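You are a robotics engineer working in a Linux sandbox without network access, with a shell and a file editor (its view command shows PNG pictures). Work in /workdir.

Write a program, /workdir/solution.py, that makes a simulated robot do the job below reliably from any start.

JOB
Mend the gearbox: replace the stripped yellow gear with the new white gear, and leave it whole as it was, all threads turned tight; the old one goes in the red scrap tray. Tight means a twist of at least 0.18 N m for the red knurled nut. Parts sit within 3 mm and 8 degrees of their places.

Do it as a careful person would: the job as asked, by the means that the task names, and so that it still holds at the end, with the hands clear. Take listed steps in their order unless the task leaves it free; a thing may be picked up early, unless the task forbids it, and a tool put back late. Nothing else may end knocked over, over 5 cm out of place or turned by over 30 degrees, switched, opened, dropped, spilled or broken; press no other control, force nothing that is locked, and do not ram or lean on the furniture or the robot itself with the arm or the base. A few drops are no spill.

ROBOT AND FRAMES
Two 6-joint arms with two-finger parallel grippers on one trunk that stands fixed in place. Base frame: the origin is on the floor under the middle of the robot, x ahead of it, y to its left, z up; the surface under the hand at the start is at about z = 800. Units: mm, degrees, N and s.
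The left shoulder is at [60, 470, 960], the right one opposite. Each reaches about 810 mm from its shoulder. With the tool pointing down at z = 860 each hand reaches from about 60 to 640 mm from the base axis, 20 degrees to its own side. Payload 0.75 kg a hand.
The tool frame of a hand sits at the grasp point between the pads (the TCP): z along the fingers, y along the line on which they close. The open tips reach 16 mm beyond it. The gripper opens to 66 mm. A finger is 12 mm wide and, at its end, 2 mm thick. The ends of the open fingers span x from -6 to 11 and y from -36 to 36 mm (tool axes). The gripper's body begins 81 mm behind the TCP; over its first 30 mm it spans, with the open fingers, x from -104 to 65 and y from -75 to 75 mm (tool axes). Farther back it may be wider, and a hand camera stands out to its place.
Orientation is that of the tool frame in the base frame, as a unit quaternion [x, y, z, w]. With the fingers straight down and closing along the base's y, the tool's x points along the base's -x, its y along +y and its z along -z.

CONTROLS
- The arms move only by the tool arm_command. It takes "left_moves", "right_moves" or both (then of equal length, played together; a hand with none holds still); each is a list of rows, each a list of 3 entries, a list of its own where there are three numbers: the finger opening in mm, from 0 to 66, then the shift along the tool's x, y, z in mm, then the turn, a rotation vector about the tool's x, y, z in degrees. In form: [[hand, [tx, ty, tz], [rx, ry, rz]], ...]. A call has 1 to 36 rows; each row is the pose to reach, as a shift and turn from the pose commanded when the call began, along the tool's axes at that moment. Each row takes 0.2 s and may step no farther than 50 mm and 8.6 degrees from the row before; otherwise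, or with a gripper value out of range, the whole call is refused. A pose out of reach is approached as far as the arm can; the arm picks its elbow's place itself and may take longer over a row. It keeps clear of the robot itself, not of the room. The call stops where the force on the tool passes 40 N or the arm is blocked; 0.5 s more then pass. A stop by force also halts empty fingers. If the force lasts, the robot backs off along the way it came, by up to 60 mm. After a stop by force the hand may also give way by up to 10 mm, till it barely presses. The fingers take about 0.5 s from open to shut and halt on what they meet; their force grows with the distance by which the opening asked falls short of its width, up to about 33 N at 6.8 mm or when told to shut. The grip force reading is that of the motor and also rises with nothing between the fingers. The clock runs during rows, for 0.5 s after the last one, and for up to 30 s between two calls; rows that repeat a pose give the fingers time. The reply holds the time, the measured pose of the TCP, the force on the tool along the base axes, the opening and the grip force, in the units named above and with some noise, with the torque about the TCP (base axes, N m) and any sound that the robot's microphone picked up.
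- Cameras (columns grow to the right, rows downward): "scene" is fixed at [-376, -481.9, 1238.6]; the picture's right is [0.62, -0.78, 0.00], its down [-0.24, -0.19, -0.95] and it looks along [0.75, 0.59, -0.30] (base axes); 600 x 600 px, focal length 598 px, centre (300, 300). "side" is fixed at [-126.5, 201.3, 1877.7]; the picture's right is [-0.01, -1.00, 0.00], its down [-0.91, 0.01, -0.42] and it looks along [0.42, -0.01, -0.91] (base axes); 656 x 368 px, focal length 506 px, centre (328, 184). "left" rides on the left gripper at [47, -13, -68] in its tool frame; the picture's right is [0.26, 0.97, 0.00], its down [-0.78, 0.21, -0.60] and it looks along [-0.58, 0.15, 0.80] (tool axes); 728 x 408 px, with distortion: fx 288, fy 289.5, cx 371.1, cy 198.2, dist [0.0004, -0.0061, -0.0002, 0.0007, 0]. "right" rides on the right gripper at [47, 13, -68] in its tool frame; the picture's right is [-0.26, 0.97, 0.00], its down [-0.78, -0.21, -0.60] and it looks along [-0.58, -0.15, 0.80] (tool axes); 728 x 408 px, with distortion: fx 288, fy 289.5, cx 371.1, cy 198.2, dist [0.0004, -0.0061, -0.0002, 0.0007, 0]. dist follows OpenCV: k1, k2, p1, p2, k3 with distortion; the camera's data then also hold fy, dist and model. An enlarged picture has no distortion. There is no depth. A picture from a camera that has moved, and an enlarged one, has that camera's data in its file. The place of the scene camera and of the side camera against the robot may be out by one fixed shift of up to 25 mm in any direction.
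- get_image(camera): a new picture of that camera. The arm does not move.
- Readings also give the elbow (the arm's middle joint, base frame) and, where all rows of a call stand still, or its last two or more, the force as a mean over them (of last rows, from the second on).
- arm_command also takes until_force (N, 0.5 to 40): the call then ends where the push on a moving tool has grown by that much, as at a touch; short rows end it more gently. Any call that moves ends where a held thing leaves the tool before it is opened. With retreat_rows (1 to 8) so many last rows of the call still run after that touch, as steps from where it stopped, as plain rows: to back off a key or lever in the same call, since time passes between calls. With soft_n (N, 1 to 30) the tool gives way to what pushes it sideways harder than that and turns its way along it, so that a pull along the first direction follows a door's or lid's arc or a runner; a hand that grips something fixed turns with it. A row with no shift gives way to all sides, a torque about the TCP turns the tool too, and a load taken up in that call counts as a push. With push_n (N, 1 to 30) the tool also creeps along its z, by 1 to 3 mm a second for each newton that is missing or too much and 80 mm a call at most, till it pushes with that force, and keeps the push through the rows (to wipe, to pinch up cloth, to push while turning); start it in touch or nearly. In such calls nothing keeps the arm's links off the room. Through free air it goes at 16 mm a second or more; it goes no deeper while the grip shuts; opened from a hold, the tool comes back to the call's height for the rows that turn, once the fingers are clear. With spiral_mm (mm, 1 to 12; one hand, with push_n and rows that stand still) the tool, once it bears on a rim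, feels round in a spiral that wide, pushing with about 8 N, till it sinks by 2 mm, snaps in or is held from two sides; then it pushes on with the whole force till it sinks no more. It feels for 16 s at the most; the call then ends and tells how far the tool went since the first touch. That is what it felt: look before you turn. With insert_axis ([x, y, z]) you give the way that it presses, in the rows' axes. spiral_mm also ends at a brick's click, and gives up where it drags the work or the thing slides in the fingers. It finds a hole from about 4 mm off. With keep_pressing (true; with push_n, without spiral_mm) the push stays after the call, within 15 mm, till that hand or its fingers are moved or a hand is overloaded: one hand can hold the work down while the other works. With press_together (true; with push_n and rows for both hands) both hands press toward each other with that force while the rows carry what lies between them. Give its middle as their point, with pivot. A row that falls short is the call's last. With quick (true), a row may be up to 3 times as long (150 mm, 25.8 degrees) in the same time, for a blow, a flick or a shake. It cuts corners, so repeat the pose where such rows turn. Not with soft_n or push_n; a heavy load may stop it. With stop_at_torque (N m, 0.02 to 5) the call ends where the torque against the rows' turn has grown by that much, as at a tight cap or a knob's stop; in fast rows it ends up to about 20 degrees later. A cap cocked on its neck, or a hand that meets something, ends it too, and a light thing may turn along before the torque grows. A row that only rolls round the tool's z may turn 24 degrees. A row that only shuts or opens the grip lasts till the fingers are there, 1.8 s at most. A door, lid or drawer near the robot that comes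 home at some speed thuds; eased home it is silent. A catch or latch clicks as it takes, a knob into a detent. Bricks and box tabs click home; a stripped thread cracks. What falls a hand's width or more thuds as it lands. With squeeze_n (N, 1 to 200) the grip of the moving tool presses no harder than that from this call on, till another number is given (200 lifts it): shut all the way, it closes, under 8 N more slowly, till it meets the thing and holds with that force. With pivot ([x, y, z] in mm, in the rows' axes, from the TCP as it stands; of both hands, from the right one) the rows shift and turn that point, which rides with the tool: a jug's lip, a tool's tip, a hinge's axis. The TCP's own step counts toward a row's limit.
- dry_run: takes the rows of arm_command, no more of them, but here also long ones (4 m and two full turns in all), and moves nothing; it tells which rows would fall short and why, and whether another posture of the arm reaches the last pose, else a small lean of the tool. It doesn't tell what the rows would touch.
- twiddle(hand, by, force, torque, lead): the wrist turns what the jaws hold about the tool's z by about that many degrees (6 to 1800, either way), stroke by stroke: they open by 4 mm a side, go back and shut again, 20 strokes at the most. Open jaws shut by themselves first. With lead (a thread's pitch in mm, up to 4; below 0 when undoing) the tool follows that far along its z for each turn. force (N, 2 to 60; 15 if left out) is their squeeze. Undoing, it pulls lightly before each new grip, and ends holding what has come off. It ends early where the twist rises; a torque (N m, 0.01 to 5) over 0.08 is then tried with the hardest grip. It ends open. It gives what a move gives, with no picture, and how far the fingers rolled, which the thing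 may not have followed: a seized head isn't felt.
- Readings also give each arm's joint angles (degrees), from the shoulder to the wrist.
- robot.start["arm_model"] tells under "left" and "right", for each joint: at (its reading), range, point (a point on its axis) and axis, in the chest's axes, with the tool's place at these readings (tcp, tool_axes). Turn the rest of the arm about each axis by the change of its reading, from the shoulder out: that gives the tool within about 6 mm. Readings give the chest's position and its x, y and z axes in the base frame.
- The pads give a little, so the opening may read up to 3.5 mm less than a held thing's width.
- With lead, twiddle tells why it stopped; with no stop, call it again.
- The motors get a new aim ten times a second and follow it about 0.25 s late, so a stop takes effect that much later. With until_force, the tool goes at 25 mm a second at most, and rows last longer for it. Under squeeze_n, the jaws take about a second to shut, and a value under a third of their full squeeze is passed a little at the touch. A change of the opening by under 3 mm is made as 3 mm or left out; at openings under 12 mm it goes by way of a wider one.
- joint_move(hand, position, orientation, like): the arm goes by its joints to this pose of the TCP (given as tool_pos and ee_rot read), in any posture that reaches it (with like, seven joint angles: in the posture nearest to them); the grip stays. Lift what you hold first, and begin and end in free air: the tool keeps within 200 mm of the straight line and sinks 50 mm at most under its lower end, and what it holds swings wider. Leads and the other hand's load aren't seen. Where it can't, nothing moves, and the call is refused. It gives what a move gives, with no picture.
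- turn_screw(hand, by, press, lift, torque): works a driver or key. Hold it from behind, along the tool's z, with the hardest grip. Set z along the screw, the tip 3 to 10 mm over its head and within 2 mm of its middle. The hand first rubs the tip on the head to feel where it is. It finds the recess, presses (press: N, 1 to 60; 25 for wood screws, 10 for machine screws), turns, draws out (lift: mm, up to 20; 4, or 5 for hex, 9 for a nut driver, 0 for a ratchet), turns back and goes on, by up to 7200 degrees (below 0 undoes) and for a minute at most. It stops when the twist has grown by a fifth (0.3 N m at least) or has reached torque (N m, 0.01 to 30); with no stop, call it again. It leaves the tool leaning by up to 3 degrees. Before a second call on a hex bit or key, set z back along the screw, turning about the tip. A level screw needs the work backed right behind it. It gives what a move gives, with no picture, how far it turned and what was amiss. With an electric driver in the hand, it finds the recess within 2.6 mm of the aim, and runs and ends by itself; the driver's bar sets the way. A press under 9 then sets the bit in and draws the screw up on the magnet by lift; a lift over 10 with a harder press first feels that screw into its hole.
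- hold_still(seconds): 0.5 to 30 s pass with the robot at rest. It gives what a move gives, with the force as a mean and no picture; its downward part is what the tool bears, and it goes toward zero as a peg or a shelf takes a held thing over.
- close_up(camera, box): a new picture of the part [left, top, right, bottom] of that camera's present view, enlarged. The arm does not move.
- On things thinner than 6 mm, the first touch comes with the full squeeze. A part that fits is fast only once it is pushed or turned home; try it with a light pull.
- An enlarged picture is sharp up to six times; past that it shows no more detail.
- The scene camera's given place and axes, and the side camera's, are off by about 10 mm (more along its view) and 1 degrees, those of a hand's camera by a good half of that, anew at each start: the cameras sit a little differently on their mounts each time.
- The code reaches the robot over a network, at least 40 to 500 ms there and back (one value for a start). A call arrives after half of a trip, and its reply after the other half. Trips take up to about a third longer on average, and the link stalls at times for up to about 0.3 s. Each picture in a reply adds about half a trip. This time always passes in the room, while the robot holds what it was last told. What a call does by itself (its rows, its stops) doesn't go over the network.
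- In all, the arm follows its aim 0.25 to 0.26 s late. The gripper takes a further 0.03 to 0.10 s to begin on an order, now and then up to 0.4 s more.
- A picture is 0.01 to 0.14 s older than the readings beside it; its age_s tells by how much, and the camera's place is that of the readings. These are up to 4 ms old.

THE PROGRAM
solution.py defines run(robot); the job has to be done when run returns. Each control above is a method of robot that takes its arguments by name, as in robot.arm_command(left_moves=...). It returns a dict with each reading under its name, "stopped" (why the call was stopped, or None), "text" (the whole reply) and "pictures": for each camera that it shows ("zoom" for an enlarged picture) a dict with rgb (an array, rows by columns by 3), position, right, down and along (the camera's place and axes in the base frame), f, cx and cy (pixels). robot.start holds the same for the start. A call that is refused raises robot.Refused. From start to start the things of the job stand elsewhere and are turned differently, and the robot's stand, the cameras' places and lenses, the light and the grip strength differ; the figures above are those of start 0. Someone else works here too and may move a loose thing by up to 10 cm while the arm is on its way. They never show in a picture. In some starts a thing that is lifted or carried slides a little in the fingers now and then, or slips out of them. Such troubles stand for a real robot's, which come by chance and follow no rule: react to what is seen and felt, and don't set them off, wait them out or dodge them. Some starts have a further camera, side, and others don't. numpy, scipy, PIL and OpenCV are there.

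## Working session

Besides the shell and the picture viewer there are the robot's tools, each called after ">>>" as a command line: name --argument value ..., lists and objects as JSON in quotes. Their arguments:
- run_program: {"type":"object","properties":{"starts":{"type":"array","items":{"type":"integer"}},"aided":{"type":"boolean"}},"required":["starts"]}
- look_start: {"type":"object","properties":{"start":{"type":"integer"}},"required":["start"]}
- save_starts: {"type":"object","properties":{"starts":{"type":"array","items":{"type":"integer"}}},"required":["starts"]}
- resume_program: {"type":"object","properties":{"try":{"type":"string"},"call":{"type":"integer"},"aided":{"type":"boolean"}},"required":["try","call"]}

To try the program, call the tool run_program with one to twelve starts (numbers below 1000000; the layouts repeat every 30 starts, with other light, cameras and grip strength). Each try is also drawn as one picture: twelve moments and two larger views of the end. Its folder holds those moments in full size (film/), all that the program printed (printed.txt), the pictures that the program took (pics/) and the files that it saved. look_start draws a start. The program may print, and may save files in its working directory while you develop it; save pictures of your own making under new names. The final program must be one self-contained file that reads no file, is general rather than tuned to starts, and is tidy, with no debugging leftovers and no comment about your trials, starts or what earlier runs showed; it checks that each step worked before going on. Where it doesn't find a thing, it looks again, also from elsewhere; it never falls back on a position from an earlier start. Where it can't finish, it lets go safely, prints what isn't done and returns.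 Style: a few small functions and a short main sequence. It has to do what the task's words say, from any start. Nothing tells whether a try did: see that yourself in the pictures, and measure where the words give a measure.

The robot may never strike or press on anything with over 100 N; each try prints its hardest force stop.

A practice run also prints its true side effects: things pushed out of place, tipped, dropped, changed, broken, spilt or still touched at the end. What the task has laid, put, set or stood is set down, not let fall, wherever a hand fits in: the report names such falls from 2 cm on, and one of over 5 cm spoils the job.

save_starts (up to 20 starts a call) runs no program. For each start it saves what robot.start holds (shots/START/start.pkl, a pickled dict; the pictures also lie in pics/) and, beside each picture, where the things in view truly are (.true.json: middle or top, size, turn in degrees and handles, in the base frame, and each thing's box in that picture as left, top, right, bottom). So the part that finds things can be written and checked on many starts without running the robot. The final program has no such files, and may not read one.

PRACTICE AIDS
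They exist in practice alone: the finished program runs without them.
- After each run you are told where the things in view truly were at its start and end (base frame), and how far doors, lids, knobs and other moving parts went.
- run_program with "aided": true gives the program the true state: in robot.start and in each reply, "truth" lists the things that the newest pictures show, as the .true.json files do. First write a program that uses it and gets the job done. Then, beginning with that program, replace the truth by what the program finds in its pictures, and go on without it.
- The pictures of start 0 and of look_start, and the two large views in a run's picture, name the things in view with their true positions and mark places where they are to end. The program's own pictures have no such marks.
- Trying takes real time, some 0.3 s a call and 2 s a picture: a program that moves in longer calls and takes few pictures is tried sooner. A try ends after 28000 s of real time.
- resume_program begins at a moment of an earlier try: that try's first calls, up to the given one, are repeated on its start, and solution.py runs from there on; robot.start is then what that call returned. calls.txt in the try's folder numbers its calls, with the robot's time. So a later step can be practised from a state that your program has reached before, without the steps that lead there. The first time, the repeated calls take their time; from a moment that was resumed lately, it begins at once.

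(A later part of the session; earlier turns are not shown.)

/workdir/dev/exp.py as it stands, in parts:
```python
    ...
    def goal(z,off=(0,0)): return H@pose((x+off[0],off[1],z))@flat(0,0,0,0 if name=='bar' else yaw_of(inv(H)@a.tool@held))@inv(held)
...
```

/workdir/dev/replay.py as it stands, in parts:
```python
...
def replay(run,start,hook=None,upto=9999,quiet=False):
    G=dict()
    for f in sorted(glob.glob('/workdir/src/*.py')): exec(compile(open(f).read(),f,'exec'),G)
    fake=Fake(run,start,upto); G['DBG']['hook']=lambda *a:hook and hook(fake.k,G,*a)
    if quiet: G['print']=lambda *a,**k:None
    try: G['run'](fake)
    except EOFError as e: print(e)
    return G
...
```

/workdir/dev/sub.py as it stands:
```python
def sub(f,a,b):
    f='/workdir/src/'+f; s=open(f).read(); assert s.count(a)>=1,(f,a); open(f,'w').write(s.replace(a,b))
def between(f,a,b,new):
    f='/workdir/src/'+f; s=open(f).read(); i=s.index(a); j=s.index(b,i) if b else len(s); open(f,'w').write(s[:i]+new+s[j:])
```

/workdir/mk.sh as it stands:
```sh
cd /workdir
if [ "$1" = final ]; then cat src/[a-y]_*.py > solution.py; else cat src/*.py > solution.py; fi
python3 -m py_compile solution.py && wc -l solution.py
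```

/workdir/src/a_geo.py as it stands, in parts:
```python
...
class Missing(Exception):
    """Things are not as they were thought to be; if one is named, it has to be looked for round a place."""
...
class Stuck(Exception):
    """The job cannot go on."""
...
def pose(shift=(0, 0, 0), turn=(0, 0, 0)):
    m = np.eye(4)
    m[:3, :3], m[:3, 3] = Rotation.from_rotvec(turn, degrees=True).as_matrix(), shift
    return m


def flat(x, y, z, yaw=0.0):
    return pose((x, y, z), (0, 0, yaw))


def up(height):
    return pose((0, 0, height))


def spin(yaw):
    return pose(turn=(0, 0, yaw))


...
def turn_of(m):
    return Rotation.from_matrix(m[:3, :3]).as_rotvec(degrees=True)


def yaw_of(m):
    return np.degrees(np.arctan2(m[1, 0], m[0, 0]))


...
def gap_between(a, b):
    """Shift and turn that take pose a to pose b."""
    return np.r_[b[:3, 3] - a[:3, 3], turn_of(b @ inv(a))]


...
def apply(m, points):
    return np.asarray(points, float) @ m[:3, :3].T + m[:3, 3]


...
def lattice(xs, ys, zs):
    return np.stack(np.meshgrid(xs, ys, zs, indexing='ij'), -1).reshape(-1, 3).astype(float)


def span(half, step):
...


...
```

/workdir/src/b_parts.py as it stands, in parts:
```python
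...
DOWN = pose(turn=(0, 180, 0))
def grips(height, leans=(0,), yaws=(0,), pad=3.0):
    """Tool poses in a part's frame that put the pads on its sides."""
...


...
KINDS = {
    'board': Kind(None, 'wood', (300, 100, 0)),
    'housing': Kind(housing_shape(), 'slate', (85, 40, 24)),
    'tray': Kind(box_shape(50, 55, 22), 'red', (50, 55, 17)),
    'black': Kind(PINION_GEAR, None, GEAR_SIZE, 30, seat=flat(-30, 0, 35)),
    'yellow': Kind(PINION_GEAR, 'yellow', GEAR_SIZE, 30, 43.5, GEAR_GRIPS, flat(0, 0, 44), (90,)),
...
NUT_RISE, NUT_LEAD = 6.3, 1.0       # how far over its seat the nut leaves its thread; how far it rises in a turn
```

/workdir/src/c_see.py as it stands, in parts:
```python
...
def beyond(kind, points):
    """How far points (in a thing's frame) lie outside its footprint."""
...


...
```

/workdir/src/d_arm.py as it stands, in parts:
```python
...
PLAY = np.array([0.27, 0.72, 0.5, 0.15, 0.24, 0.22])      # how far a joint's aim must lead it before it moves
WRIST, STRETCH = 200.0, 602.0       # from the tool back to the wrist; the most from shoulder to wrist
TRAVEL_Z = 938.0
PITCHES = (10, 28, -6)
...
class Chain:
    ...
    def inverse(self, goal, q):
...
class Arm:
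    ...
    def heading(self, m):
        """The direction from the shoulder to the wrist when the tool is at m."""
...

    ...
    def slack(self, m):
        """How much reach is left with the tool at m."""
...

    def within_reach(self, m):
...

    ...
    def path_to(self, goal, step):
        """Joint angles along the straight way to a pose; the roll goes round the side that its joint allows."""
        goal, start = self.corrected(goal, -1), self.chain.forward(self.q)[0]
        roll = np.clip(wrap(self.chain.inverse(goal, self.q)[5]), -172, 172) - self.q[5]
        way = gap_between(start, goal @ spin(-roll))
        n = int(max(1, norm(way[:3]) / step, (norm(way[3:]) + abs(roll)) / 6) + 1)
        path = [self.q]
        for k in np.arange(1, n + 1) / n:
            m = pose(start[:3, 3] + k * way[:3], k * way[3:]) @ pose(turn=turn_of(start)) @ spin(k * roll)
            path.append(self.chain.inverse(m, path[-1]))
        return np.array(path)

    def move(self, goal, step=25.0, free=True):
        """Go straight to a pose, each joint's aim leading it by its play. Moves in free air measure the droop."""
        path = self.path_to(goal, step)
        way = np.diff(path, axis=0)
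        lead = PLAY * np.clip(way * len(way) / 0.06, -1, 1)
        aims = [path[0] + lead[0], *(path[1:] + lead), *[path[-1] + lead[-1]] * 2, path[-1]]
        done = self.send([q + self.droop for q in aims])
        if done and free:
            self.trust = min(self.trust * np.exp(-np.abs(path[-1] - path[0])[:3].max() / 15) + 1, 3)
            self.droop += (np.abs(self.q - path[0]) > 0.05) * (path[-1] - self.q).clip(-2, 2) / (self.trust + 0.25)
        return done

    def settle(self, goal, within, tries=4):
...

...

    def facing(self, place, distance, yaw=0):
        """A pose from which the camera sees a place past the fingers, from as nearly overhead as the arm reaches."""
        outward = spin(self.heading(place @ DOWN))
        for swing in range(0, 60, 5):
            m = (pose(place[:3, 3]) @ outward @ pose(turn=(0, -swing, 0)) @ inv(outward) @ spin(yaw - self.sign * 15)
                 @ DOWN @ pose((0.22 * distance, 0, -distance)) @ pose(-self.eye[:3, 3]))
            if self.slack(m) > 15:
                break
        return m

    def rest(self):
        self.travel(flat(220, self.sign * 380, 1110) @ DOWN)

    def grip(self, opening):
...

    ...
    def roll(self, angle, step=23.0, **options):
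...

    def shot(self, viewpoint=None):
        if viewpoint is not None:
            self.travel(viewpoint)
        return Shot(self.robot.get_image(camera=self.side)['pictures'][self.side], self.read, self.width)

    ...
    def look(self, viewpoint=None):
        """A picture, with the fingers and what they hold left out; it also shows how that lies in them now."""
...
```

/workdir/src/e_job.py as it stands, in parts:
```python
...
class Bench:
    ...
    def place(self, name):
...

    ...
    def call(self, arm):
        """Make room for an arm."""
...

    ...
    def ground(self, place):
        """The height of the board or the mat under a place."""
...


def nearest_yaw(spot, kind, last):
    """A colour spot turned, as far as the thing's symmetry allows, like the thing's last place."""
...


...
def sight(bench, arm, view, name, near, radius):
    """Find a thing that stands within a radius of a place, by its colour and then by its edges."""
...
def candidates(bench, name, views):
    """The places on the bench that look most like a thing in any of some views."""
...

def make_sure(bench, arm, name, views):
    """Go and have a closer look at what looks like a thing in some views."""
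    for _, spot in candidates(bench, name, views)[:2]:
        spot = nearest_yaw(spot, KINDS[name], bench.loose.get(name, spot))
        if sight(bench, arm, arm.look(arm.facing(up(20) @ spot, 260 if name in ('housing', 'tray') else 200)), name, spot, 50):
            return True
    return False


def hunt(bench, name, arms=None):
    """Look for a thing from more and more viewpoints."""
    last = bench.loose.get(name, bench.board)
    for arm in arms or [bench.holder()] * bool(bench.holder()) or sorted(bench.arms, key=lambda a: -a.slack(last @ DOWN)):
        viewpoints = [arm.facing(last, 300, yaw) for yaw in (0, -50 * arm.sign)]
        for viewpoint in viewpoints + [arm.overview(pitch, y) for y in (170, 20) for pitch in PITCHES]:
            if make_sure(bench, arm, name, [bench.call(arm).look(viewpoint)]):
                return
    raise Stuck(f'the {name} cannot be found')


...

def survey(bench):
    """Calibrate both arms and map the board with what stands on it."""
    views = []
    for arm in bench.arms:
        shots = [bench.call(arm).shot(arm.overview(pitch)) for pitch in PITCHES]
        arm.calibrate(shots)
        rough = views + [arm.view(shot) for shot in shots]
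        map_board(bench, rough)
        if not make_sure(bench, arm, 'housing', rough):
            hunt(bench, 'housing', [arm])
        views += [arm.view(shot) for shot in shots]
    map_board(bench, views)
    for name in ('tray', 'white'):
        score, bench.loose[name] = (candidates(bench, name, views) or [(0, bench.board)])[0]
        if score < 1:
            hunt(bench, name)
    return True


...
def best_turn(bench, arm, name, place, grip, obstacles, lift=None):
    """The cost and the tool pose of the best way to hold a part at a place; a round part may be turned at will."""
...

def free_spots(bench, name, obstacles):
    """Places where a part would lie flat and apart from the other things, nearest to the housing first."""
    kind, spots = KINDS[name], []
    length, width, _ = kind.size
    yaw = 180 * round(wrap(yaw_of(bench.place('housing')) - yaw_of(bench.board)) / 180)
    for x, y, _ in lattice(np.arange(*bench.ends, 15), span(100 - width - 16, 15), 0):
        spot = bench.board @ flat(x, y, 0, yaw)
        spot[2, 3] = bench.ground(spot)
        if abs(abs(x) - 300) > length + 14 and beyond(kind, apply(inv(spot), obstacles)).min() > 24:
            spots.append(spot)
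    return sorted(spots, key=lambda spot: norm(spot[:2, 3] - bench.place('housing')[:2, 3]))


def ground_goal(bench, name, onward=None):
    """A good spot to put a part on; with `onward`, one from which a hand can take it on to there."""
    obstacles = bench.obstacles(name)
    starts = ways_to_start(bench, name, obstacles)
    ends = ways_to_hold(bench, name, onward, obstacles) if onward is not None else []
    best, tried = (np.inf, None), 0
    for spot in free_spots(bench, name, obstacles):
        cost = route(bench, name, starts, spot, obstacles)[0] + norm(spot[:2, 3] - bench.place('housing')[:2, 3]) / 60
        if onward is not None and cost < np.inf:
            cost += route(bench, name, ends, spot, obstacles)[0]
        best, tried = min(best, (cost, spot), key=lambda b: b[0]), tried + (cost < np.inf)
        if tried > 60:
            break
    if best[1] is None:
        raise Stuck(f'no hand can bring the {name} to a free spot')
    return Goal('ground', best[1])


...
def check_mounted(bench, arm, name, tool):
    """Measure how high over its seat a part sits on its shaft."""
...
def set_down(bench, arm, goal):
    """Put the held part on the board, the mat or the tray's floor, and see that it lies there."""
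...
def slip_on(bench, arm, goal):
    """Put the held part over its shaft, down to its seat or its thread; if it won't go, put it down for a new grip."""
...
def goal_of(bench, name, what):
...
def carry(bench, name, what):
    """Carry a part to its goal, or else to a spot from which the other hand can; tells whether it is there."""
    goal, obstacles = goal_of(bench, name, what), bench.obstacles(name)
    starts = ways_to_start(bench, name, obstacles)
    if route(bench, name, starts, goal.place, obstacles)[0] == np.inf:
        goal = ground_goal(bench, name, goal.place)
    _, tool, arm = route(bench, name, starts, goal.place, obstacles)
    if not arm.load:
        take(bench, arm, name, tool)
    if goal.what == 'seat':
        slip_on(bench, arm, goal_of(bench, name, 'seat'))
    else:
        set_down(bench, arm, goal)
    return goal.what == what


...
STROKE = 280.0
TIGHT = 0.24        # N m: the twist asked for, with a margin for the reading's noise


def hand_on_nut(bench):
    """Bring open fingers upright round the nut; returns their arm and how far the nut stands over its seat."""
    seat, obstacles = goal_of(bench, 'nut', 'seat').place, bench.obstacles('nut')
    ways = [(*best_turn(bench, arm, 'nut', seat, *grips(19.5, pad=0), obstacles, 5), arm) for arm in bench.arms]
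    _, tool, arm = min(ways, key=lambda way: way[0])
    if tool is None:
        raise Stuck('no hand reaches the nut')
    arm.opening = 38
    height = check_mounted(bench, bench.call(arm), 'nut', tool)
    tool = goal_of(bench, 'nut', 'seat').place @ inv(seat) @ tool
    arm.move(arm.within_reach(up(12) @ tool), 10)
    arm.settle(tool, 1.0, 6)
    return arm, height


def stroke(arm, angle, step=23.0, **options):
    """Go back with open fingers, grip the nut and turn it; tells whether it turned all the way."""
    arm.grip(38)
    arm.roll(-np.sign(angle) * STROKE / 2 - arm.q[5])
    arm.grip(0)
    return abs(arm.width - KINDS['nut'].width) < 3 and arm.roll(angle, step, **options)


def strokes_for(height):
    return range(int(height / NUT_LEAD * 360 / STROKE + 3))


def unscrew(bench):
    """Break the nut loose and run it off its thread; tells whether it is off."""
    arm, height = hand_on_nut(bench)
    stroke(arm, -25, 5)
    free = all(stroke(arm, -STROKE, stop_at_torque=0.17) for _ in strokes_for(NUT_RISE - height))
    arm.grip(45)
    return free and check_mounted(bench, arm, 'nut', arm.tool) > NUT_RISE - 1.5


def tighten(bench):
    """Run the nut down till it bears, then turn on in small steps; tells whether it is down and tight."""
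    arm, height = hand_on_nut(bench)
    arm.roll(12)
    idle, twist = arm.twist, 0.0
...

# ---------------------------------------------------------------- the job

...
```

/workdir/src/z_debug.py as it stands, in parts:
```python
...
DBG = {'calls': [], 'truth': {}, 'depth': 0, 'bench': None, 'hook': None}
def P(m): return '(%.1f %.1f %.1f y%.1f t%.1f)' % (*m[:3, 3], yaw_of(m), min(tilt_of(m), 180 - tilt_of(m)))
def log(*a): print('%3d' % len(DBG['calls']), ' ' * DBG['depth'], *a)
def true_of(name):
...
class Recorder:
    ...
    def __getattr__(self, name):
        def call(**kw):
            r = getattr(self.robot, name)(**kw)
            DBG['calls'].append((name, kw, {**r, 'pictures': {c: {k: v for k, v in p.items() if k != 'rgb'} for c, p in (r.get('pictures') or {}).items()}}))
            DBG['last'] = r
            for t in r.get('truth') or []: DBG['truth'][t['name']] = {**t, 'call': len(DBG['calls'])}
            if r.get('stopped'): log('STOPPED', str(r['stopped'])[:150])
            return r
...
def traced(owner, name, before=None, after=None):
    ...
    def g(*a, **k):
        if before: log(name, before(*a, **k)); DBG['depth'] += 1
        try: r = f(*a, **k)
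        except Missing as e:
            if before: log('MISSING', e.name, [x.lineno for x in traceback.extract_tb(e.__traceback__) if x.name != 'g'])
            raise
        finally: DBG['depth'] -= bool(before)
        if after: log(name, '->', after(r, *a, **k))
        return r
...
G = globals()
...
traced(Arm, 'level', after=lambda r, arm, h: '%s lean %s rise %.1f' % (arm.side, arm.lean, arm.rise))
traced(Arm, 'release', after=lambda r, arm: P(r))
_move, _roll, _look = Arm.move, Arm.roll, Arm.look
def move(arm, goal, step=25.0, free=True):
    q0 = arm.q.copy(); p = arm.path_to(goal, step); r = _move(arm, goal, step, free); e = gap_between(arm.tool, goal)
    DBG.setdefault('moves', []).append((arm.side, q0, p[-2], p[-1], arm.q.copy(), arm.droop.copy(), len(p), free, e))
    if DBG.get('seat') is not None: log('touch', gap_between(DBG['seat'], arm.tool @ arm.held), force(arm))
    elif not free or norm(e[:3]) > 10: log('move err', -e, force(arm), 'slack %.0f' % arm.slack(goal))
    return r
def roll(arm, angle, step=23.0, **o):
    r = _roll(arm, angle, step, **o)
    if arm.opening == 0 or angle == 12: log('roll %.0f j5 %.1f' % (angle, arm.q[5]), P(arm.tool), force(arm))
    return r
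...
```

```bash
cd /workdir && cat > /tmp/e2.py <<'EOF'
import sys; sys.path.insert(0,'dev')
from sub import *
# ease-out
sub('d_arm.py','''        path = [self.q]
        for k in np.arange(1, n + 1) / n:
            m = pose(start[:3, 3] + k * way[:3], k * way[3:]) @ pose(turn=turn_of(start)) @ spin(k * roll)
            path.append(self.chain.inverse(m, path[-1]))
        return np.array(path)
''','''        path, shares = [self.q], np.r_[np.arange(n), [n - 0.45, n - 0.12] * (norm(way[:3]) > 9 * n), n] / n
        for k in shares[1:]:
            m = pose(start[:3, 3] + k * way[:3], k * way[3:]) @ pose(turn=turn_of(start)) @ spin(k * roll)
            path.append(self.chain.inverse(m, path[-1]))
        return np.array(path), np.diff(shares)
'''.replace("[n - 0.45, n - 0.12] * (norm(way[:3]) > 9 * n)","[n - 0.45, n - 0.12] if step > 9 else []"))
sub('d_arm.py','''"""Joint angles along the straight way to a pose; the roll goes round the side that its joint allows."""''',
 '''"""Joint angles along the straight way to a pose, and each step's share of it; long steps ease off at the end."""''')
sub('d_arm.py','''        path = self.path_to(goal, step)
        way = np.diff(path, axis=0)
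        lead = PLAY * np.clip(way * len(way) / 0.06, -1, 1)''','''        path, shares = self.path_to(goal, step)
        lead = PLAY * np.clip(np.diff(path, axis=0) / shares[:, None] / 0.06, -1, 1)''')
sub('z_debug.py','p = arm.path_to(goal, step);','p = arm.path_to(goal, step)[0];')
between('d_arm.py','    def facing','    def rest','''    def facing(self, place, distance, yaw=0):
        """A pose from which the camera sees a place past the fingers and their load, from as steeply as it can."""
        outward, aside = spin(self.heading(place @ DOWN)), 0.5 * self.sign * bool(self.load)
        for swing in range(0, 60, 5):
            m = (pose(place[:3, 3]) @ outward @ pose(turn=(0, -swing, 0)) @ inv(outward) @ spin(yaw) @ DOWN
                 @ pose(distance * np.array([0.22, aside, -1])) @ spin(self.sign * 15) @ pose(-self.eye[:3, 3]))
            if self.slack(m) > 15:
                break
        return m

''')
sub('d_arm.py','''    def shot(self''','''    def mean_twist(self):
        return np.mean([self.roll(0) * self.twist for _ in range(3)])

    def shot(self''')
between('e_job.py','def make_sure','def hunt','''def look_at(bench, arm, name, spot):
    """Have a closer look at a spot for a thing."""
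    viewpoint = arm.facing(up(20) @ spot, 260 if name in ('housing', 'tray') else 200)
    return sight(bench, arm, arm.look(viewpoint), name, spot, 50)


def make_sure(bench, arm, name, views):
    """Go and look at what looks like a thing in some views."""
    return any(look_at(bench, arm, name, nearest_yaw(spot, KINDS[name], bench.loose.get(name, spot)))
               for _, spot in candidates(bench, name, views)[:2])


''')
sub('e_job.py','def survey(bench):','''def align(bench, arm):
    """Correct the hand's yaw: seen from a second place, the housing has to stand where it stood."""
    first, start = bench.place('housing'), arm.tool
    if sight(bench, arm, arm.look(pose((0, 120 * arm.sign, 0)) @ start), 'housing', first, 30):
        way, off = gap_between(start, arm.tool)[:3], gap_between(first, bench.place('housing'))[:3]
        arm.lean[2] += np.clip(np.degrees(np.cross(way, off)[2] / (way @ way)), -8, 8)
        bench.loose['housing'] = pose(start[:3, 3]) @ spin(arm.lean[2]) @ pose(-start[:3, 3]) @ first


def survey(bench):''')
sub('e_job.py','''            hunt(bench, 'housing', [arm])
''','''            hunt(bench, 'housing', [arm])
        align(bench, arm)
''')
between('e_job.py','def free_spots','def ground_goal','''def free_spots(bench, name, obstacles):
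    """Places where a part would lie flat and apart from the other things, nearest to the housing first."""
    kind, spots = KINDS[name], []
    for yaw in (0,) if kind.pitch else (0, 90, 180, 270):
        along, across, _ = np.abs(apply(spin(yaw), kind.size))
        for x, y, _ in lattice(np.arange(*bench.ends, 15), span(100 - across - 16, 15), 0):
            spot = bench.board @ flat(x, y, 0, yaw)
            spot[2, 3] = bench.ground(spot)
            if abs(abs(x) - 300) > along + 14 and beyond(kind, apply(inv(spot), obstacles)).min() > 24:
                spots.append(spot)
    return sorted(spots, key=lambda spot: norm(spot[:2, 3] - bench.place('housing')[:2, 3]))


''')
sub('e_job.py','''    if goal.what == 'seat':
        slip_on(bench, arm, goal_of(bench, name, 'seat'))
    else:
        set_down(bench, arm, goal)
''','''    if goal.what == 'tray' and not look_at(bench, arm, 'tray', bench.place('tray')):
        raise Missing('tray')
    put_down = slip_on if goal.what == 'seat' else set_down
    put_down(bench, arm, goal if goal.what == 'ground' else goal_of(bench, name, what))
''')
between('e_job.py','def hand_on_nut','# ---------------------------------------------------------------- the job','''def hand_on_nut(bench):
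    """Bring open fingers upright round the nut; returns their arm, their place and the nut's height over its seat."""
    seat, obstacles = goal_of(bench, 'nut', 'seat').place, bench.obstacles('nut')
    ways = [(*best_turn(bench, arm, 'nut', seat, *grips(19.5, pad=0), obstacles, 5), arm) for arm in bench.arms]
    _, tool, arm = min(ways, key=lambda way: way[0])
    if tool is None:
        raise Stuck('no hand reaches the nut')
    arm.opening = 38
    height = check_mounted(bench, bench.call(arm), 'nut', tool)
    tool = goal_of(bench, 'nut', 'seat').place @ inv(seat) @ tool
    arm.move(arm.within_reach(up(12) @ tool), 10)
    arm.settle(tool, 1.2)
    return arm, tool[:3, 3], height


def stroke(arm, centre, angle, step=23.0, **options):
    """Go back with open fingers, grip the nut and turn it; tells whether it turned all the way."""
    arm.grip(38)
    arm.roll(-np.sign(angle) * STROKE / 2 - arm.q[5])
    arm.settle(flat(*centre, yaw_of(arm.tool @ DOWN)) @ DOWN, 1.2)
    arm.grip(0)
    return abs(arm.width - KINDS['nut'].width) < 3 and arm.roll(angle, step, **options)


def strokes_for(height):
    return range(int(height / NUT_LEAD * 360 / STROKE + 3))


def unscrew(bench):
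    """Break the nut loose and run it off its thread; tells whether it is off."""
    arm, centre, height = hand_on_nut(bench)
    stroke(arm, centre, -25, 5)
    free = all(stroke(arm, centre, -STROKE, stop_at_torque=0.17) for _ in strokes_for(NUT_RISE - height))
    arm.grip(45)
    return free and check_mounted(bench, arm, 'nut', arm.tool) > NUT_RISE - 1.5


def tighten(bench):
    """Run the nut down till it bears, then turn on in small steps; tells whether it is down and tight."""
    arm, centre, height = hand_on_nut(bench)
    arm.roll(12)
    idle, twist = arm.mean_twist(), 0.0
    if not all(stroke(arm, centre, STROKE, 9, stop_at_torque=0.12) for _ in strokes_for(height + 1)):
        for _ in range(8):
            arm.roll(4)
            twist = max(twist, arm.mean_twist() - idle)
            if twist > TIGHT + 0.06:
                break
    arm.grip(45)
    return twist > TIGHT and check_mounted(bench, arm, 'nut', arm.tool) < 1.7


''')
sub('e_job.py','TIGHT = 0.24 ','TIGHT = 0.23 ')
# --- debug: log to a file
sub('z_debug.py',"def log(*a): print('%3d' % len(DBG['calls']), ' ' * DBG['depth'], *a)","""import builtins
def log(*a, short=False):
    line = ' '.join(str(x) for x in ('%3d' % len(DBG['calls']), ' ' * DBG['depth'], *a))
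    if DBG['hook']: return DBG.get('quiet') or builtins.print(line)
    open('log.txt', 'a').write(line + '\\n')
    if short: builtins.print(line[:110])
def print(*a): log(*a, short=not str(a[0]).startswith('done'))""")
sub('z_debug.py',"log('STOPPED', str(r['stopped'])[:150])","log('STOPPED', str(r['stopped'])[:150], short='torque grew' not in str(r['stopped']))")
sub('z_debug.py',"if before: log('MISSING', e.name, [x.lineno for x in traceback.extract_tb(e.__traceback__) if x.name != 'g'])","if before: log('MISSING', e.name, [(x.name, x.lineno) for x in traceback.extract_tb(e.__traceback__) if x.name != 'g'][-2:], short=True)")
sub('z_debug.py',"if arm.opening == 0 or angle == 12: log('roll","if arm.opening == 0 and abs(angle) > 5: log('roll")
sub('z_debug.py',"traced(Arm, 'release'","""traced(Arm, 'mean_twist', after=lambda r, arm: '%.2f j5 %.1f' % (r, arm.q[5]))
traced(G, 'align', after=lambda r, b, arm: '%s yaw %.1f housing %s %s' % (arm.side, arm.lean[2], P(b.place('housing')), true_of('housing')))
traced(G, 'look_at', after=lambda r, b, arm, name, spot: '%s %s %s %s' % (name, r, P(b.loose.get(name, spot)), true_of(name)))
traced(G, 'tighten', lambda b: '', lambda r, b: r)
traced(G, 'unscrew', lambda b: '', lambda r, b: r)
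traced(Arm, 'release'""")
s=open('dev/replay.py').read().replace("if quiet: G['print']=lambda *a,**k:None","G['DBG']['quiet']=quiet"); open('dev/replay.py','w').write(s)
EOF
python3 /tmp/e2.py && sh mk.sh && python3 dev/d3.py 1 3 5 6 13 22 15
```

```text
1284 solution.py
 1 |nut(344,259) L17 l0 |bar(390,318) L18 l0 |blu(328,200) L17 l0 |yel R39 l15 |whi L15 l0 |blu L17 l0 |bar L18 l0 |nut L17 l0 22s
 3 |nut(444,219) L17 l0 |bar(385,265) L21 l0 |blu(320,-32) L22 l5 |yel R42 l15 |whi L16 l0 |blu L22 l5 |bar L19 l0 |nut L17 l0 19s
 5 |nut(399,181) L17 l0 |bar(339,-344) R17 l0 |blu(399,-89) R17 l0 |yel R22 l0 |whi L16 l0 |blu R17 l0 |bar R17 l0 |nut L17 l0 23s
 6 |nut(392,-57) R18 l0 |bar(317,-504) R16 l0 |blu(274,-7) R12 l0 |yel R21 l0 |whi R19 l5 |blu R12 l0 |bar R16 l0 |nut R18 l0 19s
13 |nut(279,2) L18 l0 |bar(333,348) L16 l0 |blu(275,272) L15 l0 |yel L36 l15 |whi L18 l0 |blu L15 l0 |bar L16 l0 |nut L18 l0 19s
22 |nut(437,-227) R19 l0 |bar(379,-363) R16 l0 |blu(348,-274) R12 l0 |yel R21 l0 |whi L27 l15 |blu R12 l0 |bar R16 l0 |nut R19 l0 16s
15 |nut(401,315) L18 l0 |bar(326,345) L18 l0 |blu(402,15) L18 l0 |yel L41 l20 |whi L16 l0 |blu L18 l0 |bar L18 l0 |nut L18 l0 17s
```

```bash
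cd /workdir && python3 - <<'EOF'
import sys; sys.path.insert(0,'dev')
from sub import *
sub('e_job.py','lattice(np.arange(*bench.ends, 15), span(100 - across - 16, 15), 0)','lattice(np.arange(bench.ends[0] + SWEEP, bench.ends[1] - SWEEP, 12), span(84 - across, 12), 0)')
sub('d_arm.py','TRAVEL_Z = 938.0','TRAVEL_Z, SWEEP = 938.0, 112.0      # the height at which the tool clears all parts; the radius of the turning hand')
EOF
sh mk.sh; (python3 dev/d3.py $(seq 0 14) > /tmp/d3a.txt &  python3 dev/d3.py $(seq 15 29) > /tmp/d3b.txt; wait); cat /tmp/d3a.txt /tmp/d3b.txt | cut -d'|' -f1-6 | cut -c1-120; grep -c STUCK /tmp/d3?.txt
```

```text
1284 solution.py
 0 |nut(312,-338) R17 l0 |bar(300,21) R19 l0 |blu(432,-362) R12 l0 |yel R21 l0 |whi L32 l20 
 1 |nut(341,264) L17 l0 |bar(313,1) L25 l0 |blu(328,193) L17 l0 |yel R39 l15 |whi L15 l0 
 2 |nut(268,-66) R21 l0 |bar(252,53) R17 l0 |blu(274,-234) R13 l0 |yel R21 l0 |whi R34 l20 
 3 |nut(444,176) L19 l0 |bar(308,-48) L20 l0 |blu(396,225) L19 l5 |yel R42 l15 |whi L15 l0 
 4 |nut(363,-39) R20 l0 |bar(355,-159) R19 l0 |blu(378,-482) R12 l0 |yel R21 l0 |whi R27 l15 
 5 |nut(399,192) L17 l0 |bar(339,-336) R17 l0 |blu(303,-420) R12 l0 |yel R22 l0 |whi L16 l0 
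 6 |nut(392,-55) R18 l0 |bar(317,-496) R16 l0 |blu(274,-2) R12 l0 |yel R21 l0 |whi R19 l5 
 7 |nut(343,195) L18 l0 |bar(320,-333) R16 l0 |blu(308,-405) R12 l0 |yel R21 l0 |whi L15 l0 
 8 |nut(439,-127) R20 l0 |bar(431,112) L22 l5 |blu(328,-395) R11 l0 |yel R21 l0 |whi L20 l0 
 9 |nut(322,-322) R17 l0 |bar(442,-360) R16 l0 |blu(383,-299) R23 l0 |yel R21 l0 |whi L26 l20 
10 |nut(335,138) L21 l0 |bar(406,258) L21 l5 |blu(323,-54) R21 l15 |yel R40 l20 |whi L14 l0 
11 |nut(329,-384) R17 l0 |bar(449,-420) R16 l0 |blu(389,-396) R13 l0 |yel R21 l0 |whi L33 l20 
12 |nut(264,55) R20 l0 |bar(316,-413) R16 l0 |blu(260,-172) R17 l0 |yel R21 l0 |whi L24 l10 
13 |nut(279,34) L19 l0 |bar(262,310) L16 l0 |blu(393,349) L14 l0 |yel L36 l15 |whi L18 l0 
14 |nut(269,-126) R23 l0 |bar(267,161) L22 l10 |blu(261,-342) R12 l0 |yel R21 l0 |whi L21 l10 
15 |nut(294,257) L21 l0 |bar(341,341) L17 l0 |blu(402,281) L16 l0 |yel L41 l20 |whi L16 l0 
16 |nut(325,-339) R17 l0 |bar(313,44) R19 l0 |blu(397,-243) R26 l5 |yel R39 l0 |whi L35 l20 
17 |nut(276,17) R21 l0 |bar(257,-162) R18 l0 |blu(274,-367) R12 l0 |yel R21 l0 |whi L19 l5 
18 |nut(452,140) L19 l0 |bar(454,260) L16 l0 |blu(393,225) L15 l0 |yel R30 l10 |whi L15 l0 
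19 |nut(337,218) L17 l0 |bar(394,-332) R21 l5 |blu(449,-55) R15 l0 |yel R27 l5 |whi L18 l0 
20 |nut(317,200) L20 l5 |bar(376,261) L21 l5 |blu(326,-314) R12 l0 |yel R27 l5 |whi L22 l5 
21 |nut(299,-224) R21 l0 |bar(263,-20) R19 l0 |blu(311,-452) R12 l0 |yel R21 l0 |whi R15 l0 
22 |nut(317,-213) R21 l0 |bar(378,-295) R16 l0 |blu(425,-235) R13 l0 |yel R21 l0 |whi L27 l15 
23 |nut(272,139) L21 l0 |bar(341,284) L17 l0 |blu(258,198) L16 l0 |yel R32 l10 |whi L15 l0 
24 |nut(361,-353) R17 l0 |bar(481,-403) R16 l0 |blu(485,-128) R15 l0 |yel R21 l0 |whi L42 l20 
25 |nut(448,-111) R21 l0 |bar(306,171) L19 l0 |blu(336,-343) R11 l0 |yel R22 l0 |whi L18 l0 
26 |nut(264,17) L21 l0 |bar(249,209) L16 l0 |blu(265,-54) L15 l0 |yel R34 l15 |whi L19 l0 
27 |nut(325,-152) R21 l0 |bar(460,129) L22 l10 |blu(378,181) L22 l15 |yel R21 l0 |whi R23 l10 
28 |nut(388,177) L17 l0 |bar(314,259) L16 l0 |blu(276,-268) R11 l0 |yel R21 l0 |whi L19 l0 
29 |nut(398,115) L20 l0 |bar(301,199) L19 l0 |blu(278,-329) R11 l0 |yel R21 l0 |whi L22 l5 
/tmp/d3a.txt:0
/tmp/d3b.txt:0
```

```bash
cd /workdir && sh mk.sh
```

```text
1284 solution.py
```

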